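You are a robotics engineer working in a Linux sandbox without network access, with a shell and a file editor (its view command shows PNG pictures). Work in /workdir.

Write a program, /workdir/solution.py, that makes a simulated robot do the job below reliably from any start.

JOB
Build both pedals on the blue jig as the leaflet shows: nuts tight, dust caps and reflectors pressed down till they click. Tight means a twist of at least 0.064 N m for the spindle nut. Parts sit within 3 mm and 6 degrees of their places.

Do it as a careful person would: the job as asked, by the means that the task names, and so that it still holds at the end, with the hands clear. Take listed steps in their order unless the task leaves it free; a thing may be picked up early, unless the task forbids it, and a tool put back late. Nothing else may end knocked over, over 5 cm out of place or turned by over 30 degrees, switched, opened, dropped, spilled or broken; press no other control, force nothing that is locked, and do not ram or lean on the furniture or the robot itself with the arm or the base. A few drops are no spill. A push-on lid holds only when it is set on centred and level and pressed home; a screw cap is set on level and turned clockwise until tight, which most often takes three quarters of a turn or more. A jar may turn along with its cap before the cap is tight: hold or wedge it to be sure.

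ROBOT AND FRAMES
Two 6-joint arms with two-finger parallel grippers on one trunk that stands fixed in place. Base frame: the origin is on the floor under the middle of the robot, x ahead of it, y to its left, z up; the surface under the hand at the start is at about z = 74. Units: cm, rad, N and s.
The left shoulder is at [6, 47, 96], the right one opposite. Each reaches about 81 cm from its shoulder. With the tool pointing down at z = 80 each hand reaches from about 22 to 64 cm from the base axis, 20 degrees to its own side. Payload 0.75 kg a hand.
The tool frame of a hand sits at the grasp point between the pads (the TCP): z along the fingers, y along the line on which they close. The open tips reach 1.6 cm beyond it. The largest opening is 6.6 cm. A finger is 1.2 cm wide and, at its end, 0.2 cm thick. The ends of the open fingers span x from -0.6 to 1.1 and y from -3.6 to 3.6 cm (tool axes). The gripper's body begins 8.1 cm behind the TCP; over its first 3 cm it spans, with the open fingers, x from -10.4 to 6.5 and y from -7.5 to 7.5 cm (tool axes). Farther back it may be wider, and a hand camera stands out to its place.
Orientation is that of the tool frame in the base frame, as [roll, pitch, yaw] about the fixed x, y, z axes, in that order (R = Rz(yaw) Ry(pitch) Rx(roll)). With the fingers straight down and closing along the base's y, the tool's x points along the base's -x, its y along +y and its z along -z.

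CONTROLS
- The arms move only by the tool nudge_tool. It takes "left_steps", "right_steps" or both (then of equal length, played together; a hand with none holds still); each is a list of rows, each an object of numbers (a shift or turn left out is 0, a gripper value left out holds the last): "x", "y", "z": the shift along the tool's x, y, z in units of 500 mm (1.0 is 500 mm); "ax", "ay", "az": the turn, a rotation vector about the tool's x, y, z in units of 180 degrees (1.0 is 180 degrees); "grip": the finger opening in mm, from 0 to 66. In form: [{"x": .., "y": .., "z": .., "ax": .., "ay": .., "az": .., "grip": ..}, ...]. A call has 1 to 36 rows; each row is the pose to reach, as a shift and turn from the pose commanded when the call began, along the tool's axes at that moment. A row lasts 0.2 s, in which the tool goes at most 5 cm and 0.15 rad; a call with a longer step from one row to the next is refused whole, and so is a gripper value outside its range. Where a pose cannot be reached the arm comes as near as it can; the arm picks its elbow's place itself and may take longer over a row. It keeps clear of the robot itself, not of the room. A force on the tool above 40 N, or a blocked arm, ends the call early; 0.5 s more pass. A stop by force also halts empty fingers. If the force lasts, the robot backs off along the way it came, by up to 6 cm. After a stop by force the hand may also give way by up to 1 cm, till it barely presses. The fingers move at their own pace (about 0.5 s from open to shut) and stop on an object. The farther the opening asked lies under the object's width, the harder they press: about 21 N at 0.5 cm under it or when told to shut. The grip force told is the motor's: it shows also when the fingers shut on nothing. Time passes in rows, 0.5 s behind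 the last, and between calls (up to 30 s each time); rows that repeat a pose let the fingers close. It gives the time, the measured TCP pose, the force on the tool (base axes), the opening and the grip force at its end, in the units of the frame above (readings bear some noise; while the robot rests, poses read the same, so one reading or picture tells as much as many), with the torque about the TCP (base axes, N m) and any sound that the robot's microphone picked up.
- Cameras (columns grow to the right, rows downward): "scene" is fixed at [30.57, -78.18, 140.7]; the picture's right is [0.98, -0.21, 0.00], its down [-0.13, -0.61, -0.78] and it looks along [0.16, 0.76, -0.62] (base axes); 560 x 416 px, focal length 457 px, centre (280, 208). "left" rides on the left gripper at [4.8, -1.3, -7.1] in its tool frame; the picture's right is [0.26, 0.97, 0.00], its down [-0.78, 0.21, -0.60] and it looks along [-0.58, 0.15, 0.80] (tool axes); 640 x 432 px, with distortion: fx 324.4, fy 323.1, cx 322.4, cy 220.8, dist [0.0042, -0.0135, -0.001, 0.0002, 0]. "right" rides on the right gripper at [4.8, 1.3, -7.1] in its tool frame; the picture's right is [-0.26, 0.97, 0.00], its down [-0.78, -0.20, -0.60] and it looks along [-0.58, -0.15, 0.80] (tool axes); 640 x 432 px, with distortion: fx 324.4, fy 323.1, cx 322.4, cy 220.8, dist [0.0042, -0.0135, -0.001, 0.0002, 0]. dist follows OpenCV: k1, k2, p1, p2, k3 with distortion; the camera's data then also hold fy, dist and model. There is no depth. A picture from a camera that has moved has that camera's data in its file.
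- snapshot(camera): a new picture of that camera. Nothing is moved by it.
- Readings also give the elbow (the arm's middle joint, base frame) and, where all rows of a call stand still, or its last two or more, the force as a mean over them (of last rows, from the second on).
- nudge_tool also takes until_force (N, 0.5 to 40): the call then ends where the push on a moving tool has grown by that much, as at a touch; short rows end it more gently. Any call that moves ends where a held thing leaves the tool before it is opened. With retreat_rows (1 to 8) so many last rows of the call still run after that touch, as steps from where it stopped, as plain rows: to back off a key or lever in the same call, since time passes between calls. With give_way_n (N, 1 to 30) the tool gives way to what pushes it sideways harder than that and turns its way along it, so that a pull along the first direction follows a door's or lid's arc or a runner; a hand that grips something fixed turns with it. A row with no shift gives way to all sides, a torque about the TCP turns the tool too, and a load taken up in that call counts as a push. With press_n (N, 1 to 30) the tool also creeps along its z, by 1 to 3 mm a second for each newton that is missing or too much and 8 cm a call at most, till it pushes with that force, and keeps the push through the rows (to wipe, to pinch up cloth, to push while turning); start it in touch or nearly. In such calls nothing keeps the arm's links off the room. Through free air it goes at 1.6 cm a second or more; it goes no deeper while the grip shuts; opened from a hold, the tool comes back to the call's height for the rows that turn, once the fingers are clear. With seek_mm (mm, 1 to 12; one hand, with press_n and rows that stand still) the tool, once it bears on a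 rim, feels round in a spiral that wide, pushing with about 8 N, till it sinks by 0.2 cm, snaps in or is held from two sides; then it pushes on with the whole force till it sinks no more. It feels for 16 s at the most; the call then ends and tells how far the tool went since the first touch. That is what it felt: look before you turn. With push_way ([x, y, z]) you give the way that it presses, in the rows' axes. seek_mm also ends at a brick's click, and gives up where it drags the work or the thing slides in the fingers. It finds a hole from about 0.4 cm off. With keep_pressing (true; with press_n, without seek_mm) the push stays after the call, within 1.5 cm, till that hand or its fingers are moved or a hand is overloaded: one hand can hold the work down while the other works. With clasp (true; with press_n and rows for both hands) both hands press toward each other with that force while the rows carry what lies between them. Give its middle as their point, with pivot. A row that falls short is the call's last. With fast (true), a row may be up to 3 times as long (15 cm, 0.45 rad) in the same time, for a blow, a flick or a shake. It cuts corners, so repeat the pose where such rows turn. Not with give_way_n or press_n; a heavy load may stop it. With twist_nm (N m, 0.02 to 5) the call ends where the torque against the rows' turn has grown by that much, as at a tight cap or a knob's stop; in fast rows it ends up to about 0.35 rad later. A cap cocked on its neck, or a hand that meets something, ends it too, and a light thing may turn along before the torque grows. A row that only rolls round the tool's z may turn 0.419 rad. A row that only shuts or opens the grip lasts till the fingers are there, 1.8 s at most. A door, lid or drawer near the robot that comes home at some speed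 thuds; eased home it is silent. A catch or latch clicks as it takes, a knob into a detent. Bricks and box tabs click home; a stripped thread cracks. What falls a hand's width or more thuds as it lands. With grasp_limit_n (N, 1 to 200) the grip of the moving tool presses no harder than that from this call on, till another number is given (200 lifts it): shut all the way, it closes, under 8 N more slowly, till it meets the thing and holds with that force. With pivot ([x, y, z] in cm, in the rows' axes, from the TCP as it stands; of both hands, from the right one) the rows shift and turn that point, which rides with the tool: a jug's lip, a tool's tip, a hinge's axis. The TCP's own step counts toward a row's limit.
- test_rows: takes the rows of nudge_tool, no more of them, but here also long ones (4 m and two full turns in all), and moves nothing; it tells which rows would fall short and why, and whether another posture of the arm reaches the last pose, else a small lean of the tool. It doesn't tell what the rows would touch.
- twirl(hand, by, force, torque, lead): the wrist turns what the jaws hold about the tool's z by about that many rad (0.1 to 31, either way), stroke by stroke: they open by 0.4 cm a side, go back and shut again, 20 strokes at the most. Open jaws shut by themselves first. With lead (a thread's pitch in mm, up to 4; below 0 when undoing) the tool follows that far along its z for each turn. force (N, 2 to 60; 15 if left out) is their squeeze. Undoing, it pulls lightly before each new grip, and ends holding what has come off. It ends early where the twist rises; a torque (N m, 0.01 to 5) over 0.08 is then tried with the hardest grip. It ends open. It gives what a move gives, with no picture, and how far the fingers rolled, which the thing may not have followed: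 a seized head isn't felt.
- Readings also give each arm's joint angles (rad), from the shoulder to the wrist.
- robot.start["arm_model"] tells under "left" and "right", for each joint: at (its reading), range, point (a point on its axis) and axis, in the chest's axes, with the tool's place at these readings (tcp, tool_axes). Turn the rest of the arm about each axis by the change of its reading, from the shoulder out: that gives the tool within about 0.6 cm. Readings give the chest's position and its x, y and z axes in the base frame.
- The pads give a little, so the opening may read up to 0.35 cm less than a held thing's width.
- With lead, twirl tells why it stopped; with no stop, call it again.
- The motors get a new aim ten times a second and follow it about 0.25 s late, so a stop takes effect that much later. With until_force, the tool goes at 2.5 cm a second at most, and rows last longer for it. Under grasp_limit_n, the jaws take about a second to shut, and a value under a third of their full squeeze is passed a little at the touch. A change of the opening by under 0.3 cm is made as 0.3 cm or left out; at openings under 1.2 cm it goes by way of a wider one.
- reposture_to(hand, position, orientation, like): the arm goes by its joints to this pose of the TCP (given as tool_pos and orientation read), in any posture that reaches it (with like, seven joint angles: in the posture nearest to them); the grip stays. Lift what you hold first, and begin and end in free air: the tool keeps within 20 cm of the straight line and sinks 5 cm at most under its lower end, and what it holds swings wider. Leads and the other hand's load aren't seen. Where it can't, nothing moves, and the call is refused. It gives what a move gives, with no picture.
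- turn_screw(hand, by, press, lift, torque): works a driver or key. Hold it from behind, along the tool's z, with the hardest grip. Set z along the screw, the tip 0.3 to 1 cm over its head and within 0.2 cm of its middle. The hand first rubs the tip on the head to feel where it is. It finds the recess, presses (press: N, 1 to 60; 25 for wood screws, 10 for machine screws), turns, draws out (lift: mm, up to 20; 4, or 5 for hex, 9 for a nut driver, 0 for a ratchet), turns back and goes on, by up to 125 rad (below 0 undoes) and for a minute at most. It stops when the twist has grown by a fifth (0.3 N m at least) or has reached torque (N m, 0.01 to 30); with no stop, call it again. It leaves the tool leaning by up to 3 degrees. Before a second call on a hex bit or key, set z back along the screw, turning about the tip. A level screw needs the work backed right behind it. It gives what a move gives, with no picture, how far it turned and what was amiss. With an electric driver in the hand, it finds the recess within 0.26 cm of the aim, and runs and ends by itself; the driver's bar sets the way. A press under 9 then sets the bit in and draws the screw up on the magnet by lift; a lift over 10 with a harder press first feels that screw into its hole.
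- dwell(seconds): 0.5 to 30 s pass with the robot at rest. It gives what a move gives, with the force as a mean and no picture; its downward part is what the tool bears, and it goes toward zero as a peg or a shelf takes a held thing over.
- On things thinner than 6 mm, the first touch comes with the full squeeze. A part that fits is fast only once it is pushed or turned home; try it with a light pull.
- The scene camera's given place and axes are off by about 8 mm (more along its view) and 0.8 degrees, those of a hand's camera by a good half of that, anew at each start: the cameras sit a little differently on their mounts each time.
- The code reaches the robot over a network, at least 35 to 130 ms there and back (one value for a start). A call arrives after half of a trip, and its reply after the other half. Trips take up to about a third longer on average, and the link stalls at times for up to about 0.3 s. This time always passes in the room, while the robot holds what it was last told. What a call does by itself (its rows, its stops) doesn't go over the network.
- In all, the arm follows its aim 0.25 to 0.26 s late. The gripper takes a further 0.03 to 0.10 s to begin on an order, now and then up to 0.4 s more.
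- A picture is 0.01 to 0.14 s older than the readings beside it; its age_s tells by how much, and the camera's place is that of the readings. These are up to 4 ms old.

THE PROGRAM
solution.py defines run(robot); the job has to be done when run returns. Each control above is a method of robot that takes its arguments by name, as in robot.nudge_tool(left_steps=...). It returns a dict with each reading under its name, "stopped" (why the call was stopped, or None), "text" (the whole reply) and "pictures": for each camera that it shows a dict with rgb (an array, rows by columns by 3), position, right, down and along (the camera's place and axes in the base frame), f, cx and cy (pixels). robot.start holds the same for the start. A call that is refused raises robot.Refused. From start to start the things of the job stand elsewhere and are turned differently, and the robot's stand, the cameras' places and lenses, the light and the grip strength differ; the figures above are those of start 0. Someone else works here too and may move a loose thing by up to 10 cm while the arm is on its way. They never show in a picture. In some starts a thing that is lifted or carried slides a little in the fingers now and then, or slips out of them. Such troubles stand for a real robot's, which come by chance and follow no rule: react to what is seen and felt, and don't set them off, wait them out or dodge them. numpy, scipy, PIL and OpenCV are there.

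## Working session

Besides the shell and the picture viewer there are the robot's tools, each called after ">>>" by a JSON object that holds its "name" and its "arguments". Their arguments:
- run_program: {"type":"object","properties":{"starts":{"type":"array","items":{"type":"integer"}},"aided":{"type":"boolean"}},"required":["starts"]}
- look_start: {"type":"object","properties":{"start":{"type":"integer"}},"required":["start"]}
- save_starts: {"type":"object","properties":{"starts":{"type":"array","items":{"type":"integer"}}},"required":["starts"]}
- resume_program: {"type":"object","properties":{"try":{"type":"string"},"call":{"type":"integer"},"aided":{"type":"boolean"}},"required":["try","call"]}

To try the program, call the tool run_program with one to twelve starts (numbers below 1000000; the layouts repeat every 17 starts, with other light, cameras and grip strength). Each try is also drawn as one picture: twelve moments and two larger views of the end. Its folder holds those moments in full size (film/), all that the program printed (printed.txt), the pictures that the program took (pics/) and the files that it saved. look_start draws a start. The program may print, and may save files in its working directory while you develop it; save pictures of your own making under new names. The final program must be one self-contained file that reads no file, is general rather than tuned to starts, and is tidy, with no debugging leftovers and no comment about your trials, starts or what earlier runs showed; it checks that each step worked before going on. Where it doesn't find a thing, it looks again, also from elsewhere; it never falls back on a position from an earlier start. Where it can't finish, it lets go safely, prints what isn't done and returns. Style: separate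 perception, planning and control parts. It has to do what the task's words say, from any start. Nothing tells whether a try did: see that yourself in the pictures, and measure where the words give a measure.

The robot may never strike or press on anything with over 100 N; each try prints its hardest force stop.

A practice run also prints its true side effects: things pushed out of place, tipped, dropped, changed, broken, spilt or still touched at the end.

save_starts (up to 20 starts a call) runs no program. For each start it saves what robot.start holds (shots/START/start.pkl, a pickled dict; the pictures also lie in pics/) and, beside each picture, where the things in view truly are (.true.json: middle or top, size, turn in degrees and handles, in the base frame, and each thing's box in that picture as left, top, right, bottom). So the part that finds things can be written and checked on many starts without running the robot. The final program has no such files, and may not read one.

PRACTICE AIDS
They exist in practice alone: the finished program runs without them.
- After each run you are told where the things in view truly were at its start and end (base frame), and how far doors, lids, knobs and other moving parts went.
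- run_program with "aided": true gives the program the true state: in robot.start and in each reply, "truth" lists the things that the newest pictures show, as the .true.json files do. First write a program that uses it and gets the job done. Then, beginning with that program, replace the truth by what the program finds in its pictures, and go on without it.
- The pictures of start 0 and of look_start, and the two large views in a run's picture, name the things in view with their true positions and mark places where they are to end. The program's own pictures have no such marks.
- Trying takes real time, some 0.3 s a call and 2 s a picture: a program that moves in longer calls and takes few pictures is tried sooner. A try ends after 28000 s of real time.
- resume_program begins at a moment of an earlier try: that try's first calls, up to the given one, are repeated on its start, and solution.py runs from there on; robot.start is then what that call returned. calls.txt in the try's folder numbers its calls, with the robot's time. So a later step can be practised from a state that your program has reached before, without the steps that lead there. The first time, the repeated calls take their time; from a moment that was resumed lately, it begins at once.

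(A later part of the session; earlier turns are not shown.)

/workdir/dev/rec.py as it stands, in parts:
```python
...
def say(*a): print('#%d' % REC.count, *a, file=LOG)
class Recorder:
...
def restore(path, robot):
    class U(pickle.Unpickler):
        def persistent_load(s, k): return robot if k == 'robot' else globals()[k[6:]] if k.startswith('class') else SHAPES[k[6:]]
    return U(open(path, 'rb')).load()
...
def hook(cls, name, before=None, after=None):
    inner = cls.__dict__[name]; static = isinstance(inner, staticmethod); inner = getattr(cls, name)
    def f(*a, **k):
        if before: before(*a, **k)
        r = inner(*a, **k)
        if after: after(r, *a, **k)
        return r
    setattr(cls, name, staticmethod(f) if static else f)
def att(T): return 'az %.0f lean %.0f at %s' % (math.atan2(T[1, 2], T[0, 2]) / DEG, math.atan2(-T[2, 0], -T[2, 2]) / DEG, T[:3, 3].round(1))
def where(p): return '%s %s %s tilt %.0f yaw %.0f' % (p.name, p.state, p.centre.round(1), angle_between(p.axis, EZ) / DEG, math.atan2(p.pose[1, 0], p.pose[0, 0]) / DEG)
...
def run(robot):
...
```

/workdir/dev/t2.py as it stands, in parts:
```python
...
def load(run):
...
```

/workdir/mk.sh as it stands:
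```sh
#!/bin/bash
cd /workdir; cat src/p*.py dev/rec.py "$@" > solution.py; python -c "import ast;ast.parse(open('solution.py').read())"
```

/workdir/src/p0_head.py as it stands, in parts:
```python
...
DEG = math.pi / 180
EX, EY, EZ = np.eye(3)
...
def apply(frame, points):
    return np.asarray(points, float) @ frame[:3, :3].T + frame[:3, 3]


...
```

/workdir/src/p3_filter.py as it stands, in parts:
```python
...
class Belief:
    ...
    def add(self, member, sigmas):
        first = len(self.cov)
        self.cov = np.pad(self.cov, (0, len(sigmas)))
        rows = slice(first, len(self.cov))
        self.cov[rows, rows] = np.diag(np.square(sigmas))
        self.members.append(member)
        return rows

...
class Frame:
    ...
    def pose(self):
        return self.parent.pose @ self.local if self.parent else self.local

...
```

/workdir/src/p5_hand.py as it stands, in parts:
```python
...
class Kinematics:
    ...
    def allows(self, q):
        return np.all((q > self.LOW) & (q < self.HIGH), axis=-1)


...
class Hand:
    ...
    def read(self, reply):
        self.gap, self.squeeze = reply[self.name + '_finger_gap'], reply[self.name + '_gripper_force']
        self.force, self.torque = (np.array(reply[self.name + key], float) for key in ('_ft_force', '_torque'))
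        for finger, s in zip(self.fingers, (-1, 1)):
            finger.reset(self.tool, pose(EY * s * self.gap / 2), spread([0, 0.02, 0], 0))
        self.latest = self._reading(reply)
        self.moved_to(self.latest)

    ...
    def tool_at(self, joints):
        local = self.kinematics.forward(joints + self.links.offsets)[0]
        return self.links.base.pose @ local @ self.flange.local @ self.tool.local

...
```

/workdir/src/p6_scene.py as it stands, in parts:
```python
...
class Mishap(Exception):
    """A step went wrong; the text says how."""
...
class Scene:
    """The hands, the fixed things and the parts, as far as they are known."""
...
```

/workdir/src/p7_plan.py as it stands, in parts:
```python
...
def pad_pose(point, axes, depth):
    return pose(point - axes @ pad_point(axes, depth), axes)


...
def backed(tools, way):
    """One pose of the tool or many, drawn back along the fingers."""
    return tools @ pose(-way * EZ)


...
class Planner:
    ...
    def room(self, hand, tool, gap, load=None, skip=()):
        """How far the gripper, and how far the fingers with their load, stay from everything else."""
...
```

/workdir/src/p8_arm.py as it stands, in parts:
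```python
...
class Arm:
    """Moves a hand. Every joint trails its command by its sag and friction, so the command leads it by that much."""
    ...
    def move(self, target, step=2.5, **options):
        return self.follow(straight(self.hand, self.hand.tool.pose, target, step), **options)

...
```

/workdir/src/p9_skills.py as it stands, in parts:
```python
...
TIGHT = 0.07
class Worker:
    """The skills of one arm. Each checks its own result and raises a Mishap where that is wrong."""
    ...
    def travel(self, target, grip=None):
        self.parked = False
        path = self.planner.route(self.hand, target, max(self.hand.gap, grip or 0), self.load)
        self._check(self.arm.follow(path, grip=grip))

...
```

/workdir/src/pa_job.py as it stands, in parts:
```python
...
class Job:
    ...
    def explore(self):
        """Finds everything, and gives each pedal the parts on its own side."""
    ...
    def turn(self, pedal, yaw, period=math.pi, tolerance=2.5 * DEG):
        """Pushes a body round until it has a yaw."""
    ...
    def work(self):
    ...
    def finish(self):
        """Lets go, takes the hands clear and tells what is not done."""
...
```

>>> {"name": "run_program", "arguments": {"starts": [9,10,11,12,13,14,15,16]}}

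```text
start 9: the program ran to its end; ended at 61 s after 28 calls; force stops 0; side effects: none; picture: runs/036_start9/film.png
truly, at the start (base frame, cm): pedal spindle middle [62.6, 19.7, 81.7], turned -79.0 degrees; dust seal middle [47.7, 16.8, 76.4], turned -79.0 degrees; inner bearing middle [46.6, 22.5, 76.5], turned -79.0 degrees; pedal body middle [71.0, 23.5, 78.4], turned -94.0 degrees; outer bearing middle [45.5, 28.2, 76.5], turned -79.0 degrees; pedal spindle middle [61.8, -21.0, 81.7], turned -95.0 degrees; dust seal middle [46.7, -19.8, 76.4], turned -95.0 degrees; inner bearing middle [46.2, -25.5, 76.5], turned -95.0 degrees; pedal body middle [63.4, -8.4, 78.4], turned -120.0 degrees; outer bearing middle [45.7, -31.3, 76.5], turned -95.0 degrees; spindle washer middle [45.2, -37.1, 76.4], turned -95.0 degrees; spindle nut middle [54.7, 18.1, 76.6], turned -79.0 degrees; dust cap middle [50.4, 11.3, 75.4], turned 107.0 degrees; pedal reflector middle [52.5, 29.7, 78.5], turned -79.0 degrees; pedal reflector middle [51.4, 35.4, 78.5], turned -79.0 degrees; spindle nut middle [53.9, -20.4, 76.6], turned -95.0 degrees
truly, at the end (base frame, cm): pedal spindle middle [62.6, 19.7, 81.7], turned -79.0 degrees; dust seal middle [47.7, 16.8, 76.4], turned -79.0 degrees; inner bearing middle [46.6, 22.5, 76.5], turned -79.0 degrees; pedal body middle [71.0, 23.5, 78.4], turned -94.0 degrees; spindle washer middle [44.4, 33.9, 76.4], turned -79.0 degrees; pedal spindle middle [61.8, -21.0, 81.7], turned -95.0 degrees; dust seal middle [46.7, -19.8, 76.4], turned -95.0 degrees; inner bearing middle [46.2, -25.5, 76.5], turned -95.0 degrees; pedal body middle [63.4, -8.4, 78.4], turned -120.0 degrees; outer bearing middle [45.7, -31.3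, 76.5], turned -95.0 degrees; spindle washer middle [45.2, -37.1, 76.4], turned -95.0 degrees; spindle nut middle [54.7, 18.1, 76.6], turned -79.0 degrees; dust cap middle [50.4, 11.3, 75.4], turned 107.0 degrees; pedal reflector middle [52.5, 29.7, 78.5], turned -79.0 degrees; pedal reflector middle [51.4, 35.4, 78.5], turned -79.0 degrees; spindle nut middle [53.9, -20.4, 76.6], turned -95.0 degrees
Not done: the left pedal's spindle, the right pedal's spindle, the left pedal's seal, the right pedal's seal, the left pedal's inner bearing, the right pedal's inner bearing, the left pedal's body, the right pedal's body, the left pedal's outer bearing, the right pedal's outer bearing, the left pedal's washer, the right pedal's washer, the left pedal's nut, the right pedal's nut, the left pedal's cap, the right pedal's cap, the left pedal's reflector, the left pedal's reflector, the right pedal's reflector, the right pedal's reflector.

start 10: the program ran to its end; ended at 62 s after 28 calls; force stops 0; side effects: none; picture: runs/036_start10/film.png
truly, at the start (base frame, cm): pedal spindle middle [54.5, 17.4, 81.7], turned -88.0 degrees; dust seal middle [39.3, 16.9, 76.4], turned -88.0 degrees; inner bearing middle [39.1, 22.7, 76.5], turned -88.0 degrees; pedal body middle [49.5, 12.4, 76.8], turned -176.0 degrees; outer bearing middle [38.9, 28.5, 76.5], turned -88.0 degrees; spindle washer middle [38.7, 34.2, 76.4], turned -88.0 degrees; pedal spindle middle [62.7, -25.7, 81.7], turned -78.0 degrees; dust seal middle [47.9, -29.0, 76.4], turned -78.0 degrees; inner bearing middle [49.1, -34.7, 76.5], turned -78.0 degrees; pedal body middle [67.6, -41.8, 79.8], turned -131.0 degrees; outer bearing middle [50.4, -40.4, 76.5], turned -78.0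 degrees; spindle washer middle [51.6, -46.0, 76.4], turned -78.0 degrees; spindle nut middle [46.5, 17.1, 76.6], turned -88.0 degrees; dust cap middle [69.6, 30.8, 75.0], turned -156.0 degrees; pedal reflector middle [46.1, 28.9, 78.5], turned -88.0 degrees; pedal reflector middle [45.8, 34.7, 78.5], turned -88.0 degrees
truly, at the end (base frame, cm): pedal spindle middle [54.5, 17.4, 81.7], turned -88.0 degrees; dust seal middle [39.3, 16.9, 76.4], turned -88.0 degrees; inner bearing middle [39.1, 22.7, 76.5], turned -88.0 degrees; pedal body middle [49.5, 12.4, 76.8], turned -176.0 degrees; spindle washer middle [38.7, 34.2, 76.4], turned -88.0 degrees; pedal spindle middle [62.7, -25.7, 81.7], turned -78.0 degrees; pedal body middle [67.6, -41.8, 79.8], turned -131.0 degrees; outer bearing middle [50.4, -40.4, 76.5], turned -78.0 degrees; spindle washer middle [51.6, -46.0, 76.4], turned -78.0 degrees; dust cap middle [69.6, 30.8, 75.0], turned -156.0 degrees; pedal reflector middle [46.1, 28.9, 78.5], turned -88.0 degrees; pedal reflector middle [45.8, 34.7, 78.5], turned -88.0 degrees; dust cap middle [38.2, -34.4, 75.0], turned -98.0 degrees; pedal reflector middle [57.4, -39.0, 78.5], turned -78.0 degrees; pedal reflector middle [58.7, -44.6, 78.5], turned -78.0 degrees; pedal parts board middle [47.0, 25.9, 76.2], turned -88.0 degrees
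Not done: the left pedal's spindle, the right pedal's spindle, the left pedal's seal, the right pedal's seal, the left pedal's inner bearing, the right pedal's inner bearing, the left pedal's body, the right pedal's body, the left pedal's outer bearing, the right pedal's outer bearing, the left pedal's washer, the right pedal's washer, the left pedal's nut, the right pedal's nut, the left pedal's cap, the right pedal's cap, the left pedal's reflector, the left pedal's reflector, the right pedal's reflector, the right pedal's reflector.

start 11: the program ran to its end; ended at 57 s after 28 calls; force stops 0; side effects: none; picture: runs/036_start11/film.png
truly, at the start (base frame, cm): pedal spindle middle [67.7, 23.3, 81.7], turned -86.0 degrees; dust seal middle [52.5, 22.2, 76.4], turned -86.0 degrees; inner bearing middle [52.1, 28.0, 76.5], turned -86.0 degrees; pedal body middle [40.2, 18.9, 78.4], turned 113.0 degrees; outer bearing middle [51.6, 33.7, 76.5], turned -86.0 degrees; spindle washer middle [51.2, 39.5, 76.4], turned -86.0 degrees; pedal spindle middle [60.4, -14.6, 81.7], turned -95.0 degrees; dust seal middle [45.3, -13.3, 76.4], turned -95.0 degrees; inner bearing middle [44.8, -19.1, 76.5], turned -95.0 degrees; pedal body middle [37.9, -25.2, 78.4], turned 59.0 degrees; outer bearing middle [44.3, -24.9, 76.5], turned -95.0 degrees; spindle washer middle [43.8, -30.6, 76.4], turned -95.0 degrees; spindle nut middle [59.7, 22.7, 76.6], turned -86.0 degrees; dust cap middle [57.2, 48.7, 75.0], turned 86.0 degrees; pedal reflector middle [58.8, 34.5, 78.5], turned -86.0 degrees; pedal reflector middle [58.3, 40.3, 78.5], turned -86.0 degrees
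truly, at the end (base frame, cm): pedal spindle middle [67.7, 23.3, 81.7], turned -86.0 degrees; dust seal middle [52.5, 22.2, 76.4], turned -86.0 degrees; inner bearing middle [52.1, 28.0, 76.5], turned -86.0 degrees; pedal body middle [40.2, 18.9, 78.4], turned 113.0 degrees; outer bearing middle [51.6, 33.7, 76.5], turned -86.0 degrees; spindle washer middle [51.2, 39.5, 76.4], turned -86.0 degrees; pedal spindle middle [60.4, -14.6, 81.7], turned -95.0 degrees; dust seal middle [45.3, -13.3, 76.4], turned -95.0 degrees; inner bearing middle [44.8, -19.1, 76.5], turned -95.0 degrees; pedal body middle [37.9, -25.2, 78.4], turned 59.0 degrees; outer bearing middle [44.3, -24.9, 76.5], turned -95.0 degrees; spindle nut middle [59.7, 22.7, 76.6], turned -86.0 degrees; dust cap middle [57.2, 48.7, 75.0], turned 86.0 degrees; pedal reflector middle [58.8, 34.5, 78.5], turned -86.0 degrees; pedal reflector middle [58.3, 40.3, 78.5], turned -86.0 degrees; spindle nut middle [52.5, -13.9, 76.6], turned -95.0 degrees
Not done: the left pedal's spindle, the right pedal's spindle, the left pedal's seal, the right pedal's seal, the left pedal's inner bearing, the right pedal's inner bearing, the left pedal's body, the right pedal's body, the left pedal's outer bearing, the right pedal's outer bearing, the left pedal's washer, the right pedal's washer, the left pedal's nut, the right pedal's nut, the left pedal's cap, the right pedal's cap, the left pedal's reflector, the left pedal's reflector, the right pedal's reflector, the right pedal's reflector.

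start 12: the program ran to its end; ended at 60 s after 28 calls; force stops 0; side effects: none; picture: runs/036_start12/film.png
truly, at the start (base frame, cm): pedal spindle middle [66.4, 22.0, 81.7], turned -94.0 degrees; dust seal middle [51.3, 23.1, 76.4], turned -94.0 degrees; inner bearing middle [51.6, 28.9, 76.5], turned -94.0 degrees; pedal body middle [66.9, 9.4, 78.4], turned 59.0 degrees; outer bearing middle [52.0, 34.7, 76.5], turned -94.0 degrees; pedal spindle middle [60.9, -20.8, 81.7], turned -103.0 degrees; dust seal middle [46.0, -17.4, 76.4], turned -103.0 degrees; inner bearing middle [44.8, -23.1, 76.5], turned -103.0 degrees; pedal body middle [43.5, -41.8, 78.4], turned 11.0 degrees; outer bearing middle [43.5, -28.7, 76.5], turned -103.0 degrees; spindle washer middle [42.2, -34.4, 76.4], turned -103.0 degrees; spindle nut middle [58.4, 22.6, 76.6], turned -94.0 degrees; dust cap middle [48.5, 13.1, 75.0], turned 47.0 degrees; pedal reflector middle [59.2, 34.4, 78.5], turned -94.0 degrees; pedal reflector middle [59.6, 40.2, 78.5], turned -94.0 degrees; spindle nut middle [53.1, -19.0, 76.6], turned -103.0 degrees
truly, at the end (base frame, cm): pedal spindle middle [66.4, 22.0, 81.7], turned -94.0 degrees; dust seal middle [51.3, 23.1, 76.4], turned -94.0 degrees; inner bearing middle [51.6, 28.9, 76.5], turned -94.0 degrees; pedal body middle [66.9, 9.4, 78.4], turned 59.0 degrees; spindle washer middle [52.4, 40.4, 76.4], turned -94.0 degrees; pedal spindle middle [60.9, -20.8, 81.7], turned -103.0 degrees; dust seal middle [46.0, -17.4, 76.4], turned -103.0 degrees; inner bearing middle [44.8, -23.1, 76.5], turned -103.0 degrees; pedal body middle [43.5, -41.8, 78.4], turned 11.0 degrees; outer bearing middle [43.5, -28.7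, 76.5], turned -103.0 degrees; spindle washer middle [42.2, -34.4, 76.4], turned -103.0 degrees; spindle nut middle [58.4, 22.6, 76.6], turned -94.0 degrees; dust cap middle [48.5, 13.1, 75.0], turned 47.0 degrees; pedal reflector middle [59.2, 34.4, 78.5], turned -94.0 degrees; pedal reflector middle [59.6, 40.2, 78.5], turned -94.0 degrees; spindle nut middle [53.1, -19.0, 76.6], turned -103.0 degrees
Not done: the left pedal's spindle, the right pedal's spindle, the left pedal's seal, the right pedal's seal, the left pedal's inner bearing, the right pedal's inner bearing, the left pedal's body, the right pedal's body, the left pedal's outer bearing, the right pedal's outer bearing, the left pedal's washer, the right pedal's washer, the left pedal's nut, the right pedal's nut, the left pedal's cap, the right pedal's cap, the left pedal's reflector, the left pedal's reflector, the right pedal's reflector, the right pedal's reflector.

start 13: the program ran to its end; ended at 62 s after 28 calls; force stops 0; side effects: none; picture: runs/036_start13/film.png
truly, at the start (base frame, cm): pedal spindle middle [65.7, 22.0, 81.7], turned -91.0 degrees; dust seal middle [50.5, 22.2, 76.4], turned -91.0 degrees; inner bearing middle [50.5, 28.0, 76.5], turned -91.0 degrees; pedal body middle [63.4, 10.0, 78.4], turned 125.0 degrees; outer bearing middle [50.6, 33.8, 76.5], turned -91.0 degrees; spindle washer middle [50.7, 39.6, 76.4], turned -91.0 degrees; pedal spindle middle [64.9, -19.4, 81.7], turned -88.0 degrees; dust seal middle [49.7, -19.8, 76.4], turned -88.0 degrees; inner bearing middle [49.9, -25.6, 76.5], turned -88.0 degrees; pedal body middle [69.0, -3.7, 78.4], turned 126.0 degrees; outer bearing middle [50.0, -31.4, 76.5], turned -88.0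 degrees; spindle washer middle [50.2, -37.2, 76.4], turned -88.0 degrees; spindle nut middle [57.7, 22.1, 76.6], turned -91.0 degrees; dust cap middle [45.0, 7.7, 75.0], turned 85.0 degrees; pedal reflector middle [57.8, 33.9, 78.5], turned -91.0 degrees; pedal reflector middle [57.9, 39.7, 78.5], turned -91.0 degrees
truly, at the end (base frame, cm): pedal spindle middle [65.7, 22.0, 81.7], turned -91.0 degrees; dust seal middle [50.5, 22.2, 76.4], turned -91.0 degrees; inner bearing middle [50.5, 28.0, 76.5], turned -91.0 degrees; pedal body middle [63.4, 10.0, 78.4], turned 125.0 degrees; outer bearing middle [50.6, 33.8, 76.5], turned -91.0 degrees; spindle washer middle [50.7, 39.6, 76.4], turned -91.0 degrees; pedal spindle middle [64.9, -19.4, 81.7], turned -88.0 degrees; dust seal middle [49.7, -19.8, 76.4], turned -88.0 degrees; inner bearing middle [49.9, -25.6, 76.5], turned -88.0 degrees; pedal body middle [69.0, -3.7, 78.4], turned 126.0 degrees; outer bearing middle [50.0, -31.4, 76.5], turned -88.0 degrees; spindle washer middle [50.2, -37.2, 76.4], turned -88.0 degrees; dust cap middle [45.0, 7.7, 75.0], turned 85.0 degrees; pedal reflector middle [57.8, 33.9, 78.5], turned -91.0 degrees; pedal reflector middle [57.9, 39.7, 78.5], turned -91.0 degrees; spindle nut middle [56.9, -19.6, 76.6], turned -88.0 degrees
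Not done: the left pedal's spindle, the right pedal's spindle, the left pedal's seal, the right pedal's seal, the left pedal's inner bearing, the right pedal's inner bearing, the left pedal's body, the right pedal's body, the left pedal's outer bearing, the right pedal's outer bearing, the left pedal's washer, the right pedal's washer, the left pedal's nut, the right pedal's nut, the left pedal's cap, the right pedal's cap, the left pedal's reflector, the left pedal's reflector, the right pedal's reflector, the right pedal's reflector.

start 14: the program ran to its end; ended at 60 s after 28 calls; force stops 0; side effects: none; picture: runs/036_start14/film.png
truly, at the start (base frame, cm): pedal spindle middle [63.8, 10.3, 81.7], turned -100.0 degrees; dust seal middle [48.8, 12.8, 76.4], turned -100.0 degrees; inner bearing middle [49.8, 18.5, 76.5], turned -100.0 degrees; pedal body middle [37.6, 21.6, 78.4], turned -54.0 degrees; outer bearing middle [50.8, 24.2, 76.5], turned -100.0 degrees; spindle washer middle [51.7, 29.9, 76.4], turned -100.0 degrees; pedal spindle middle [52.9, -21.2, 81.7], turned -91.0 degrees; dust seal middle [37.7, -20.8, 76.4], turned -91.0 degrees; inner bearing middle [37.6, -26.6, 76.5], turned -91.0 degrees; pedal body middle [60.6, -6.0, 78.4], turned -142.0 degrees; outer bearing middle [37.4, -32.4, 76.5], turned -91.0 degrees; spindle washer middle [37.3, -38.2, 76.4], turned -91.0 degrees; spindle nut middle [55.9, 11.6, 76.6], turned -100.0 degrees; dust cap middle [38.9, 4.3, 75.0], turned -10.0 degrees; pedal reflector middle [57.9, 23.2, 78.5], turned -100.0 degrees; pedal reflector middle [58.9, 28.9, 78.5], turned -100.0 degrees
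truly, at the end (base frame, cm): pedal spindle middle [63.8, 10.3, 81.7], turned -100.0 degrees; dust seal middle [48.8, 12.8, 76.4], turned -100.0 degrees; pedal body middle [37.6, 21.6, 78.4], turned -54.0 degrees; outer bearing middle [50.8, 24.2, 76.5], turned -100.0 degrees; pedal spindle middle [52.9, -21.2, 81.7], turned -91.0 degrees; pedal body middle [60.6, -6.0, 78.4], turned -142.0 degrees; spindle nut middle [55.9, 11.6, 76.6], turned -100.0 degrees; pedal reflector middle [57.9, 23.2, 78.5], turned -100.0 degrees; pedal reflector middle [58.9, 28.9, 78.5], turned -100.0 degrees; dust cap middle [70.0, -28.7, 75.0], turned -18.0 degrees; pedal reflector middle [44.6, -32.8, 78.5], turned -91.0 degrees; pedal reflector middle [44.5, -38.6, 78.5], turned -91.0 degrees; pedal parts board middle [45.5, -29.8, 76.2], turned -91.0 degrees
Not done: the left pedal's spindle, the right pedal's spindle, the left pedal's seal, the right pedal's seal, the left pedal's inner bearing, the right pedal's inner bearing, the left pedal's body, the right pedal's body, the left pedal's outer bearing, the right pedal's outer bearing, the left pedal's washer, the right pedal's washer, the left pedal's nut, the right pedal's nut, the left pedal's cap, the right pedal's cap, the left pedal's reflector, the left pedal's reflector, the right pedal's reflector, the right pedal's reflector.

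start 15: the program ran to its end; ended at 59 s after 28 calls; force stops 0; side effects: none; picture: runs/036_start15/film.png
truly, at the start (base frame, cm): pedal spindle middle [68.1, 27.0, 81.7], turned -65.0 degrees; dust seal middle [54.4, 20.5, 76.4], turned -65.0 degrees; inner bearing middle [51.9, 25.8, 76.5], turned -65.0 degrees; pedal body middle [38.2, 32.7, 75.1], turned 116.0 degrees; outer bearing middle [49.4, 31.0, 76.5], turned -65.0 degrees; spindle washer middle [46.9, 36.3, 76.4], turned -65.0 degrees; pedal spindle middle [57.8, -22.1, 81.7], turned -91.0 degrees; dust seal middle [42.6, -21.9, 76.4], turned -91.0 degrees; inner bearing middle [42.5, -27.7, 76.5], turned -91.0 degrees; pedal body middle [69.8, -28.4, 78.4], turned 91.0 degrees; outer bearing middle [42.4, -33.5, 76.5], turned -91.0 degrees; spindle washer middle [42.3, -39.3, 76.4], turned -91.0 degrees; spindle nut middle [60.9, 23.6, 76.6], turned -65.0 degrees; dust cap middle [63.4, 30.0, 76.4], turned -9.0 degrees; pedal reflector middle [55.8, 34.3, 78.5], turned -65.0 degrees; pedal reflector middle [53.4, 39.5, 78.5], turned -65.0 degrees
truly, at the end (base frame, cm): pedal spindle middle [68.1, 27.0, 81.7], turned -65.0 degrees; dust seal middle [54.4, 20.5, 76.4], turned -65.0 degrees; inner bearing middle [51.9, 25.8, 76.5], turned -65.0 degrees; pedal body middle [38.2, 32.7, 75.1], turned 116.0 degrees; outer bearing middle [49.4, 31.0, 76.5], turned -65.0 degrees; spindle washer middle [46.9, 36.3, 76.4], turned -65.0 degrees; pedal spindle middle [57.8, -22.1, 81.7], turned -91.0 degrees; dust seal middle [42.6, -21.9, 76.4], turned -91.0 degrees; inner bearing middle [42.5, -27.7, 76.5], turned -91.0 degrees; pedal body middle [69.8, -28.4, 78.4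], turned 91.0 degrees; outer bearing middle [42.4, -33.5, 76.5], turned -91.0 degrees; spindle nut middle [60.9, 23.6, 76.6], turned -65.0 degrees; dust cap middle [63.4, 30.0, 76.4], turned -9.0 degrees; pedal reflector middle [55.8, 34.3, 78.5], turned -65.0 degrees; pedal reflector middle [53.4, 39.5, 78.5], turned -65.0 degrees; dust cap middle [61.2, -10.8, 75.0], turned 64.0 degrees
Not done: the left pedal's spindle, the right pedal's spindle, the left pedal's seal, the right pedal's seal, the left pedal's inner bearing, the right pedal's inner bearing, the left pedal's body, the right pedal's body, the left pedal's outer bearing, the right pedal's outer bearing, the left pedal's washer, the right pedal's washer, the left pedal's nut, the right pedal's nut, the left pedal's cap, the right pedal's cap, the left pedal's reflector, the left pedal's reflector, the right pedal's reflector, the right pedal's reflector.

start 16: the program ran to its end; ended at 58 s after 28 calls; force stops 0; side effects: none; picture: runs/036_start16/film.png
truly, at the start (base frame, cm): pedal spindle middle [51.4, 19.1, 81.7], turned -107.0 degrees; dust seal middle [36.8, 23.5, 76.4], turned -107.0 degrees; inner bearing middle [38.4, 29.0, 76.5], turned -107.0 degrees; pedal body middle [37.1, 48.6, 78.4], turned -151.0 degrees; outer bearing middle [40.1, 34.6, 76.5], turned -107.0 degrees; spindle washer middle [41.7, 40.1, 76.4], turned -107.0 degrees; pedal spindle middle [62.1, -14.7, 81.7], turned -85.0 degrees; dust seal middle [47.0, -16.1, 76.4], turned -85.0 degrees; inner bearing middle [47.5, -21.9, 76.5], turned -85.0 degrees; pedal body middle [63.5, -39.7, 78.4], turned 35.0 degrees; outer bearing middle [48.0, -27.6, 76.5], turned -85.0 degrees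; spindle washer middle [48.6, -33.4, 76.4], turned -85.0 degrees; spindle nut middle [43.7, 21.4, 76.6], turned -107.0 degrees; dust cap middle [59.6, 44.4, 75.0], turned 101.0 degrees; pedal reflector middle [47.0, 32.7, 78.5], turned -107.0 degrees; pedal reflector middle [48.7, 38.3, 78.5], turned -107.0 degrees
truly, at the end (base frame, cm): pedal spindle middle [51.4, 19.1, 81.7], turned -107.0 degrees; dust seal middle [36.8, 23.5, 76.4], turned -107.0 degrees; inner bearing middle [38.4, 29.0, 76.5], turned -107.0 degrees; pedal body middle [37.1, 48.6, 78.4], turned -151.0 degrees; outer bearing middle [40.1, 34.6, 76.5], turned -107.0 degrees; spindle washer middle [41.7, 40.1, 76.4], turned -107.0 degrees; pedal spindle middle [62.1, -14.7, 81.7], turned -85.0 degrees; dust seal middle [47.0, -16.1, 76.4], turned -85.0 degrees; inner bearing middle [47.5, -21.9, 76.5], turned -85.0 degrees; pedal body middle [63.5, -39.7, 78.4], turned 35.0 degrees; outer bearing middle [48.0, -27.6, 76.5], turned -85.0 degrees; spindle washer middle [48.6, -33.4, 76.4], turned -85.0 degrees; dust cap middle [59.6, 44.4, 75.0], turned 101.0 degrees; pedal reflector middle [47.0, 32.7, 78.5], turned -107.0 degrees; pedal reflector middle [48.7, 38.3, 78.5], turned -107.0 degrees; spindle nut middle [54.2, -15.5, 76.6], turned -85.0 degrees
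Not done: the left pedal's spindle, the right pedal's spindle, the left pedal's seal, the right pedal's seal, the left pedal's inner bearing, the right pedal's inner bearing, the left pedal's body, the right pedal's body, the left pedal's outer bearing, the right pedal's outer bearing, the left pedal's washer, the right pedal's washer, the left pedal's nut, the right pedal's nut, the left pedal's cap, the right pedal's cap, the left pedal's reflector, the left pedal's reflector, the right pedal's reflector, the right pedal's reflector.
```

```bash
cd /workdir && for i in $(seq 0 16); do d=$(ls -d runs/03[56]_start$i); echo "== $i"; grep -E "spot|jig|END|MISHAP|FIND|Error" $d/log.txt | sed 's/^#[0-9]* //; s/spot //; s/ free//' | cut -c1-110; done
```

```text
== 0
True body [55.5 38.3 79.8] tilt 0 yaw 14 ['leafl 0.85/115']
True cap [ 54.2 -42.1  75. ] tilt 0 yaw 3 ['cap 0.90/27']
True body [43.6 -5.1 78.4] tilt 0 yaw 61 ['cap 0.90/27']
True cap [45.3 44.2 75. ] tilt 0 yaw 0 ['cap 0.90/27']
jig [54.05  0.97 73.99] leaflet [72.64 -8.53 74.01]
END t=39 cpu=25
== 1
True body [39.  30.3 78.4] tilt 0 yaw 178 ['leafl 0.86/69']
True cap [45.4  5.5 75. ] tilt 0 yaw -1 ['leafl 0.86/69']
True body [38.5 -9.5 78.4] tilt 0 yaw 100 ['leafl 0.86/69']
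True cap [64.  3. 75.] tilt 0 yaw -1 ['leafl 0.86/69']
jig [54.33  1.09 74.  ] leaflet [ 78.48 -10.97  74.  ]
END t=38 cpu=25
== 2
True body [48.6 10.5 78.4] tilt 0 yaw 106 ['leafl 0.46/148']
True cap [41.8  5.  75. ] tilt 0 yaw -0 ['leafl 0.46/148']
True body [39.5 -9.6 78.4] tilt 0 yaw 33 ['leafl 0.46/148']
True cap [65.5  7.5 75. ] tilt 0 yaw 0 ['leafl 0.46/148']
jig [53.98  1.34 74.  ] leaflet [ 76.96 -10.27  74.01]
END t=38 cpu=26
== 3
True body [63.4  1.6 78.4] tilt 0 yaw 10 ['leafl 0.81/125']
True cap [41.  -6.2 75. ] tilt 0 yaw -2 ['leafl 0.81/125']
True body [ 46.2 -48.5  78.4] tilt 0 yaw 146 ['body 0.80/198']
True cap [38.5 36.7 75. ] tilt 0 yaw 4 ['body 0.80/198']
jig [54.21 -3.33 74.  ] leaflet [76.63 -5.42 74.01]
END t=40 cpu=25
== 4
True body [67.8  3.9 78.3] tilt 0 yaw 121 ['leafl 0.96/66']
True cap [ 38.2 -36.7  75. ] tilt 0 yaw 2 ['cap 0.80/17']
True body [ 64.3 -34.3  79.8] tilt 0 yaw 47 ['body 0.79/303']
True cap [38.7 13.  75. ] tilt 0 yaw 2 ['body 0.79/303']
jig [54.21  0.92 74.  ] leaflet [79.04 -8.26 74.  ]
END t=38 cpu=25
== 5
True body [67.2 38.6 79.8] tilt 0 yaw 150 ['tray 0.89/35']
True cap [40.6 27.4 75. ] tilt 0 yaw -2 ['tray 0.89/35']
True body [ 38.6 -42.8  75.2] tilt 91 yaw 1 ['body 0.60/201']
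True cap [ 59.3 -27.7  75. ] tilt 180 yaw 178 ['cap 0.69/36']
jig [54.26  0.91 73.99] leaflet [77.14  3.62 74.  ]
END t=37 cpu=25
== 6
True body [69.  21.  78.4] tilt 0 yaw 95 ['leafl 0.91/32']
True cap [45.   3.2 75. ] tilt 0 yaw 0 ['leafl 0.91/32']
True body [ 56.4 -23.6  79.8] tilt 0 yaw 32 ['body 0.83/207']
True cap [ 51.3 -11.1  75.2] tilt 90 yaw -41 ['body 0.83/207']
jig [53.69  0.64 73.99] leaflet [79.46 -1.78 74.  ]
END t=39 cpu=23
== 7
True body [ 54.9 -40.9  78.4] tilt 0 yaw 56 ['body 0.82/172']
True cap [41.  15.9 75. ] tilt 0 yaw 2 ['body 0.82/172']
True body [50.9 45.9 78.4] tilt 0 yaw 106 ['body 0.82/172']
True cap [61.4  4.4 75. ] tilt 0 yaw -1 ['body 0.82/172']
jig [53.96  0.4  74.01] leaflet [74.41 -9.67 74.  ]
END t=38 cpu=25
== 8
True body [ 55.7 -53.1  78.4] tilt 0 yaw -14 ['body 0.73/381']
True cap [ 71.6 -21.6  75. ] tilt 0 yaw -1 ['cap 0.92/34']
True body [45.3 32.2 79.8] tilt 0 yaw -6 ['cap 0.92/34']
True cap [44.8 -0.7 75. ] tilt 0 yaw -2 ['cap 0.92/34']
jig [53.48 -8.66 74.  ] leaflet [ 77.63 -17.66  74.  ]
END t=38 cpu=24
== 9
True body [63.2 -8.3 78.4] tilt 0 yaw 60 ['body 0.35/9']
True cap [42.2  2.3 75. ] tilt 0 yaw 1 ['body 0.35/9']
True body [70.8 23.8 78.4] tilt 0 yaw 86 ['body 0.35/9']
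True cap [50.2 11.5 75.4] tilt 19 yaw 3 ['body 0.35/9']
jig [53.83  1.18 74.  ] leaflet [75.38 -0.81 74.01]
END t=38 cpu=22
== 10
True body [ 67.7 -41.9  79.8] tilt 0 yaw 48 ['body 0.80/315']
True cap [ 38.4 -34.4  75. ] tilt 0 yaw -0 ['body 0.80/315']
True body [49.7 12.3 76.7] tilt 71 yaw -176 ['body 0.80/315']
True cap [69.9 30.8 75. ] tilt 0 yaw 3 ['body 0.80/315']
jig [54.24 -4.12 74.  ] leaflet [75.44  5.36 74.  ]
END t=37 cpu=25
== 11
True body [40.1 18.8 78.4] tilt 0 yaw 113 ['leafl 0.75/63']
True cap [57.2 48.6 75. ] tilt 0 yaw -1 ['leafl 0.75/63']
True body [ 37.6 -25.3  78.4] tilt 0 yaw 58 ['leafl 0.75/63']
True cap [ 70.2 -25.5  75. ] tilt 0 yaw 1 ['cap 0.93/39']
jig [53.86  5.84 74.01] leaflet [77.39  6.36 74.  ]
END t=37 cpu=20
== 12
True body [66.8  9.3 78.4] tilt 0 yaw 59 ['leafl 0.54/91']
True cap [48.4 13.  75. ] tilt 0 yaw 1 ['leafl 0.54/91']
True body [ 43.3 -42.   78.4] tilt 0 yaw 11 ['body 0.86/226']
True cap [62.  -2.5 75. ] tilt 0 yaw 2 ['cap 0.75/9']
jig [53.91  0.95 74.01] leaflet [77.25 -4.76 74.  ]
END t=37 cpu=23
== 13
True body [68.7 -3.9 78.3] tilt 0 yaw 126 ['body 0.69/113']
True cap [ 38.4 -13.1  75. ] tilt 0 yaw 1 ['body 0.69/113']
True body [63.2  9.9 78.4] tilt 0 yaw 125 ['body 0.69/113']
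True cap [44.7  7.6 75. ] tilt 179 yaw 179 ['body 0.69/113']
jig [53.74  0.92 74.  ] leaflet [76.81  0.77 74.01]
END t=37 cpu=24
== 14
True body [60.4 -5.7 78.4] tilt 0 yaw 38 ['body 0.79/235']
True cap [38.7  4.5 75. ] tilt 0 yaw 1 ['body 0.79/235']
True body [37.3 21.8 78.4] tilt 0 yaw 126 ['body 0.79/235']
True cap [ 69.9 -28.6  75. ] tilt 0 yaw -0 ['cap 0.92/34']
jig [53.89 -3.85 74.01] leaflet [76.87 -3.77 74.01]
END t=37 cpu=23
== 15
True body [38.8 32.3 75.2] tilt 91 yaw -64 ['leafl 0.74/32']
True cap [ 61.3 -11.6  75. ] tilt 0 yaw 0 ['cap 0.91/31']
True body [ 69.7 -29.5  78.4] tilt 0 yaw 90 ['body 0.86/385']
True cap [64.1 29.2 76.4] tilt 0 yaw -2 ['body 0.86/385']
jig [54.3   0.32 74.  ] leaflet [78.96  3.18 74.  ]
END t=39 cpu=20
== 16
True body [ 63.1 -39.8  78.4] tilt 0 yaw 35 ['body 0.79/387']
True cap [47.   9.2 75. ] tilt 0 yaw -0 ['body 0.79/387']
True body [37.1 48.8 78.4] tilt 0 yaw 29 ['body 0.79/387']
True cap [59.7 44.6 75. ] tilt 180 yaw 177 ['body 0.79/387']
jig [53.84  1.01 74.  ] leaflet [71.01 -2.96 74.01]
END t=38 cpu=20
```

```bash
cd /workdir
cat > dev/dry.py <<'EOF'
"""dry.py N...: the whole job on a kinematic stand-in, vision stubbed out, from the survey checkpoints"""
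import sys, os, pickle, glob, time
N = int(sys.argv[1]); os.makedirs(f'/workdir/tmp/dry{N}', exist_ok=True); os.chdir(f'/workdir/tmp/dry{N}')
if os.path.exists('log.txt'): os.remove('log.txt')
exec(compile(''.join(open(f).read() for f in sorted(glob.glob('/workdir/src/p*.py'))) + open('/workdir/dev/rec.py').read(), 'all.py', 'exec'))
class Fake:
    class Refused(Exception): pass
    def __init__(s, n):
        s.start = pickle.load(open(f'/workdir/shots/{n}/start.pkl', 'rb')); s.state = dict(s.start); s.cmd = {}; s.t = 0; s.width = 0; s.click = False
    def nudge_tool(s, **k):
        h = 'left' if 'left_steps' in k else 'right'; r = k[h + '_steps'][-1]; s.t += .7 + .2 * len(k[h + '_steps'])
        T = s.cmd[h] = s.cmd[h] @ pose(50 * np.array([r[a] for a in 'xyz']), turn(math.pi * np.array([r['a' + a] for a in 'xyz'])))
        s.state.update({h + '_tool_pos': T[:3, 3], h + '_orientation': Rotation.from_matrix(T[:3, :3]).as_euler('xyz'), 'stopped': None, 'clock': s.t, h + '_ft_force': [0, 0, 0]})
        if 'grip' in r: s.state[h + '_finger_gap'] = max(r['grip'] / 10, s.width)
        return dict(s.state, **({'heard': 'snap'} if s.click else {}))
fake = Fake(N); REC = Recorder(fake)
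ck = sorted(glob.glob(f'/workdir/runs/03[56]_start{N}/ck/*.pkl'))[0]; job = restore(ck, REC)
for w in job.workers.values(): w.arm.command = fake.cmd[w.hand.name] = w.hand.latest; fake.state[w.hand.name + '_finger_gap'] = w.hand.gap
Arm._band = lambda s, q, h: np.zeros(6)
class Dummy:
    count = 100
    def fit(s, *a): return 1
    def track(s, *a): return 1
Worker.look = lambda s, skip=None: Dummy()
Scene.check_loose = lambda *a: None
def spot(s, part, *a): part.state = 'free'; return True
Scene.spot = spot
draw = lambda v: None
def setw(w): fake.width = w
hook(Worker, 'pick', before=lambda w, part, g: setw(g.width))
hook(Worker, '_let_go', before=lambda w: setw(0))
hook(Worker, 'press', before=lambda *a: setw(0))
def push(a, *x): a.clicks += 1; return True
Arm.push = push
def tighten(w, nut, pedal, axes):
    w.travel(backed(pad_pose(apply(pedal.sway.pose, 12.5 * EZ), axes, .3), 4), 2.3); w.move(pad_pose(apply(pedal.sway.pose, 12.5 * EZ), axes, .3)); say('tighten', w.hand.name, att(w.hand.tool.pose))
Worker.tighten = tighten
def inserted(r, w, place, goal): pass
hook(Planner, 'plan', after=lambda l, s, place, direct=False: direct or say('plan %.1f' % l.cost, l.hand.name, 'final' if l.final else 'REST', 'pt', l.grasp.point, 'skew %.0f' % (l.grasp.skew / DEG), att(place.part.pose @ l.grasp.tool), '->', att(l.target @ l.grasp.tool)))
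hook(Planner, 'fingertips', after=lambda r, *a, **k: say('tips', r[0].name, att(pose(axes=r[1]))))
hook(Worker, 'sweep', after=lambda r, w, body, by, *a: say('swept by %.0f' % (by / DEG), w.hand.name, where(body)))
hook(Job, 'build', before=lambda j, place: say('== BUILD', place, 't=%.0f cpu=%.0f' % (REC.clock, time.process_time())))
def mishap(s, *a): Exception.__init__(s, *a); say('MISHAP', *a)
Mishap.__init__ = mishap
def watch(a, path, *x, **k):
    w = job.workers[a.hand]
    if len(path) > 5 and k.get('free', True):
        rooms = np.array([job.planner.room(a.hand, a.hand.tool_at(q), a.hand.gap, w.load) for q in path])
        if rooms[:, 0].min() < .5: say('  TIGHT', rooms.min(0))
    bad = ~a.kinematics.allows(np.array(path))
    if bad.any(): say('  LIMIT', np.array(path)[bad][0])
hook(Arm, 'follow', before=watch)
if len(sys.argv) > 2:
    import cProfile; cProfile.run('job.work()', 'prof')
else: job.work()
job.finish(); say('END t=%.0f cpu=%.0f' % (REC.clock, time.process_time()))
EOF
export OMP_NUM_THREADS=1; timeout 560 python dev/dry.py 7 2>&1 | tail -20; cut -c1-190 tmp/dry7/log.txt | awk '!(/^#[0-9]* plan/ && seen++%3!=0)' | head -90
```

```text
Mishap: no grasp takes the cap to its place.
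Mishap: no grasp takes the cap to its place.
Mishap: no grasp takes the cap to its place.
Mishap: no grasp takes the cap to its place.
Mishap: no grasp takes the cap to its place.
Mishap: no grasp takes the cap to its place.
Not done: the right pedal's cap, the right pedal's reflector, the right pedal's reflector.
#1 == BUILD the left pedal's spindle t=3 cpu=1
#1 plan 1.0 left final pt [0.  0.  4.2] skew 0 az -18 lean 35 at [63.9 16.3 80.2] -> az -11 lean 35 at [54.   7.2 80.5]
#19 == BUILD the right pedal's spindle t=30 cpu=1
#19 plan 1.4 right final pt [0.  0.  4.2] skew 0 az 8 lean 42 at [ 65.7 -15.1  80.2] -> az 9 lean 42 at [53.8 -6.4 80.4]
#38 == BUILD the left pedal's seal t=60 cpu=2
#38 plan 0.6 left final pt [0.   0.   0.15] skew 0 az -98 lean 33 at [48.9 18.6 77.6] -> az -61 lean 33 at [53.8  7.5 79.9]
#63 == BUILD the right pedal's seal t=99 cpu=2
#63 plan 0.7 right final pt [0.   0.   0.15] skew 0 az 89 lean 33 at [ 50.5 -15.1  77.6] -> az 19 lean 33 at [53.6 -6.5 79.9]
#88 == BUILD the left pedal's inner bearing t=140 cpu=3
#88 plan 0.5 left final pt [0.   0.   0.25] skew 0 az 43 lean 33 at [49.3 23.8 77.7] -> az -61 lean 33 at [53.9  7.5 80.1]
#113 == BUILD the right pedal's inner bearing t=181 cpu=4
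#113 plan 0.6 right final pt [0.   0.   0.25] skew 0 az -31 lean 33 at [ 50.1 -20.3  77.7] -> az 19 lean 33 at [53.6 -6.5 80.1]
#138 == BUILD the left pedal's body t=219 cpu=4
#138 plan 0.9 left final pt [0. 0. 8.] skew 0 az -74 lean 40 at [50.8 46.  82.6] -> az -81 lean 40 at [54.   7.3 86.9]
#168 swept by -10 left body built [54.   7.2 82.3] tilt 0 yaw 89
#168 == BUILD the right pedal's body t=270 cpu=5
#168 plan 1.0 right final pt [0. 0. 8.] skew 0 az 56 lean 40 at [ 54.9 -41.   82.6] -> az 79 lean 40 at [53.9 -6.5 86.9]
#198 swept by 10 right body built [53.9 -6.4 82.3] tilt 0 yaw 89
#198 == BUILD the left pedal's outer bearing t=321 cpu=7
#198 plan 0.4 left final pt [0.   0.   0.25] skew 0 az 53 lean -33 at [49.8 29.1 77.5] -> az -61 lean -33 at [53.6  7.9 88.6]
#217 == BUILD the right pedal's outer bearing t=359 cpu=7
#217 plan 0.5 right final pt [0.   0.   0.25] skew 0 az -51 lean -33 at [ 49.8 -25.7  77.5] -> az 19 lean -33 at [53.1 -6.7 88.6]
#235 == BUILD the left pedal's washer t=391 cpu=8
#235 plan 0.4 left final pt [0.  0.  0.1] skew 0 az 62 lean -33 at [50.7 34.8 77.4] -> az -61 lean -33 at [53.6  7.9 88.6]
#253 == BUILD the right pedal's washer t=430 cpu=9
#253 plan 0.5 right final pt [0.  0.  0.1] skew 0 az -61 lean -33 at [ 49.8 -31.5  77.4] -> az 19 lean -33 at [53.2 -6.7 88.6]
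#270 == BUILD the left pedal's nut t=458 cpu=9
#270 plan 0.6 left final pt [0.  0.  0.3] skew 0 az -68 lean -33 at [55.7 18.1 77.5] -> az -61 lean -33 at [53.6  7.9 88.7]
#288 tips left az -20 lean 30 at [0. 0. 0.]
#290 tighten left az -20 lean 30 at [53.8  7.3 89.2]
#291 == BUILD the right pedal's nut t=494 cpu=10
#291 plan 0.8 right final pt [0.  0.  0.3] skew 0 az 59 lean -33 at [ 57.3 -15.6  77.5] -> az 19 lean -33 at [53.1 -6.7 88.7]
#310 tips right az 60 lean 30 at [0. 0. 0.]
#312 tighten right az 60 lean 30 at [53.8 -6.6 89.2]
#313 == BUILD the left pedal's cap t=543 cpu=11
#313 plan 0.5 left final pt [0.  0.  1.1] skew 0 az 42 lean -33 at [40.5 15.5 75.8] -> az -61 lean -33 at [53.7  7.8 88.3]
#332 tips left az -40 lean 30 at [0. 0. 0.]
#336 == BUILD the right pedal's cap t=591 cpu=13
#336 MISHAP no grasp takes the cap to its place
#336 == BUILD the right pedal's cap t=591 cpu=14
#336 MISHAP no grasp takes the cap to its place
#336 == BUILD the right pedal's cap t=591 cpu=15
#336 MISHAP no grasp takes the cap to its place
#336 == BUILD the right pedal's cap t=591 cpu=16
#336 MISHAP no grasp takes the cap to its place
#336 == BUILD the right pedal's cap t=591 cpu=17
#336 MISHAP no grasp takes the cap to its place
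#336 == BUILD the right pedal's cap t=591 cpu=18
#336 MISHAP no grasp takes the cap to its place
#336 == BUILD the left pedal's reflector t=591 cpu=20
#336 plan 1.6 left final pt [0.  0.  5.7] skew 0 az -7 lean 30 at [58.  34.8 82.3] -> az -1 lean 30 at [53.8 11.5 88.5]
#356 tips left az 0 lean 30 at [0. 0. 0.]
#360 == BUILD the left pedal's reflector t=627 cpu=20
#360 plan 2.6 left final pt [0.  0.  5.7] skew 0 az -7 lean 42 at [57.1 29.1 82.2] -> az -1 lean 42 at [53.5  2.9 88.5]
#380 tips left az -10 lean 37 at [0. 0. 0.]
#388 END t=681 cpu=22
```

```bash
cd /workdir && export OMP_NUM_THREADS=1; seq 0 16 | timeout 570 xargs -P2 -I{} sh -c 'python dev/dry.py {} > tmp/dry{}.out 2>&1'; cat > dev/drysum.py <<'EOF'
import re, sys
for n in range(17):
    out = []; cur = None; seen = set(); last = None
    for l in open(f'/workdir/tmp/dry{n}/log.txt'):
        l = l.split(' ', 1)[1].strip()
        if l.startswith('== BUILD'): cur = re.sub(r"== BUILD the (.)\w+ pedal's (.*) t=.*", r'\1-\2', l); first = True
        elif l.startswith('plan'):
            c = float(l.split()[1])
            if c > float(sys.argv[1]) and first: out.append(cur + ' ' + re.sub(r' at \[[^]]*\]', '', l)[5:]); first = False
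        elif l.startswith(('MISHAP', 'TIGHT', 'LIMIT')) and (cur, l[:5]) not in seen: seen.add((cur, l[:5])); out.append(cur + ' ' + l)
        elif l.startswith('END'): last = l
    print(n, last, [x for x in open(f'/workdir/tmp/dry{n}.out').read().strip().split('\n')[-1:] if 'Both' not in x and 'Not done' not in x])
    for o in out: print('   ', o)
EOF
python dev/drysum.py 6
```

```text
0 END t=809 cpu=20 []
1 END t=667 cpu=17 []
    r-cap MISHAP no grasp takes the cap to its place
2 END t=667 cpu=20 []
    l-cap MISHAP no grasp takes the cap to its place
3 END t=795 cpu=19 []
    l-body 10.0 left final pt [0.   0.   8.65] skew 0 az -60 lean 54 -> az 1 lean 54
4 END t=819 cpu=19 []
    l-body 6.9 left final pt [2.6 0.  7.9] skew 0 az -59 lean 54 -> az -90 lean 54
5 END t=809 cpu=19 []
    r-cap 20.0 right REST pt [0.  0.  1.1] skew 0 az 79 lean 47 -> az 60 lean -43
6 END t=661 cpu=22 []
    r-cap MISHAP no grasp takes the cap to its place
    l-reflector MISHAP no free way leads there
7 END t=681 cpu=22 []
    r-cap MISHAP no grasp takes the cap to its place
8 END t=798 cpu=19 []
    l-reflector MISHAP no grasp takes the reflector to its place
9 END t=779 cpu=18 []
    l-cap 6.5 left final pt [0.  0.  1.1] skew 0 az -56 lean 42 -> az -40 lean 26
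10 END t=848 cpu=22 []
11 END t=823 cpu=19 []
12 END t=532 cpu=15 []
    l-body 6.1 left final pt [0.   0.   8.65] skew 0 az -41 lean 47 -> az -10 lean 47
    r-body MISHAP no free way leads there
13 END t=810 cpu=20 []
    r-body 12.9 right final pt [0.   0.   8.65] skew 0 az 46 lean 61 -> az 10 lean 61
    l-cap 19.9 left REST pt [0.  0.  1.1] skew 0 az 10 lean 47 -> az -120 lean -43
14 END t=552 cpu=17 []
    l-body MISHAP no free way leads there
15 END t=802 cpu=19 []
16 END t=853 cpu=23 []
    l-cap 22.3 left REST pt [0.  0.  1.1] skew 0 az -63 lean 47 -> az 60 lean -43
```

```bash
cd /workdir && cat > dev/stop_on.py <<'EOF'
def prepare(job):
    seen = []
    inner = Mishap.__init__
    def m(s, *a):
        inner(s, *a); seen.append(a)
    Mishap.__init__ = m
    def stop(*a):
        if len(seen) >= globals().get('MAX_MISHAPS', 3): raise Halt
    hook(Job, 'build', before=stop)
EOF
./mk.sh dev/stop_on.py
```

```text
(no output)
```

>>> {"name": "run_program", "arguments": {"starts": [0]}}

```text
start 0: the program ran to its end; ended at 79 s after 44 calls; force stops 0; side effects: pd spindle is still touched; picture: runs/037_start0/film.png
truly, at the start (base frame, cm): pedal spindle middle [50.8, 17.9, 81.7], turned -96.0 degrees; dust seal middle [35.7, 19.4, 76.4], turned -96.0 degrees; inner bearing middle [36.3, 25.1, 76.5], turned -96.0 degrees; pedal body middle [55.4, 38.2, 79.8], turned -166.0 degrees; outer bearing middle [36.8, 30.9, 76.5], turned -96.0 degrees; spindle washer middle [37.4, 36.7, 76.4], turned -96.0 degrees; pedal spindle middle [64.0, -16.2, 81.7], turned -88.0 degrees; dust seal middle [48.8, -16.8, 76.4], turned -88.0 degrees; inner bearing middle [49.0, -22.6, 76.5], turned -88.0 degrees; pedal body middle [43.6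, -5.1, 78.4], turned 61.0 degrees; outer bearing middle [49.2, -28.4, 76.5], turned -88.0 degrees; spindle washer middle [49.4, -34.2, 76.4], turned -88.0 degrees; spindle nut middle [42.9, 18.7, 76.6], turned -96.0 degrees; dust cap middle [45.2, 44.1, 75.0], turned 4.0 degrees; pedal reflector middle [44.0, 30.4, 78.5], turned -96.0 degrees; pedal reflector middle [44.6, 36.2, 78.5], turned -96.0 degrees
truly, at the end (base frame, cm): pedal spindle middle [31.0, 51.8, 104.3], turned -67.0 degrees; dust seal middle [35.7, 19.4, 76.4], turned -96.0 degrees; inner bearing middle [36.3, 25.1, 76.5], turned -96.0 degrees; pedal body middle [55.4, 38.1, 79.8], turned -166.0 degrees; pedal spindle middle [64.0, -16.2, 81.7], turned -88.0 degrees; dust seal middle [48.8, -16.8, 76.4], turned -88.0 degrees; inner bearing middle [49.0, -22.6, 76.5], turned -88.0 degrees; pedal body middle [43.6, -5.1, 78.4], turned 61.0 degrees; outer bearing middle [49.2, -28.4, 76.5], turned -88.0 degrees; spindle washer middle [49.4, -34.2, 76.4], turned -88.0 degrees; dust cap middle [45.2, 44.1, 75.0], turned 4.0 degrees; pedal reflector middle [44.0, 30.4, 78.5], turned -96.0 degrees; pedal reflector middle [44.6, 36.2, 78.5], turned -96.0 degrees; spindle nut middle [56.0, -16.6, 76.6], turned -88.0 degrees; dust cap middle [54.4, -41.9, 75.0], turned -5.0 degrees; pedal reflector middle [56.4, -28.3, 78.5], turned -88.0 degrees
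  return [thing for thing in self.things if root(thing) is base]
                                              ~~~~^^^^^^^
  File "solution.py", line 978, in root
    return root(frame.parent) if frame.parent else frame
           ~~~~^^^^^^^^^^^^^^
  File "solution.py", line 978, in root
    return root(frame.parent) if frame.parent else frame
           ~~~~^^^^^^^^^^^^^^
  File "solution.py", line 978, in root
    return root(frame.parent) if frame.parent else frame
           ~~~~^^^^^^^^^^^^^^
  [Previous line repeated 1 more time]
AttributeError: 'Links' object has no attribute 'parent'

Mishap: neither hand gets there.
Mishap: neither hand gets there.
Mishap: neither hand gets there.
Mishap: neither hand gets there.
Mishap: neither hand gets there.
Mishap: neither hand gets there.
Not done: the left pedal's spindle, the right pedal's spindle, the left pedal's seal, the right pedal's seal, the left pedal's inner bearing, the right pedal's inner bearing, the left pedal's body, the right pedal's body, the left pedal's outer bearing, the right pedal's outer bearing, the left pedal's washer, the right pedal's washer, the left pedal's nut, the right pedal's nut, the left pedal's cap, the right pedal's cap, the left pedal's reflector, the left pedal's reflector, the right pedal's reflector, the right pedal's reflector.
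```

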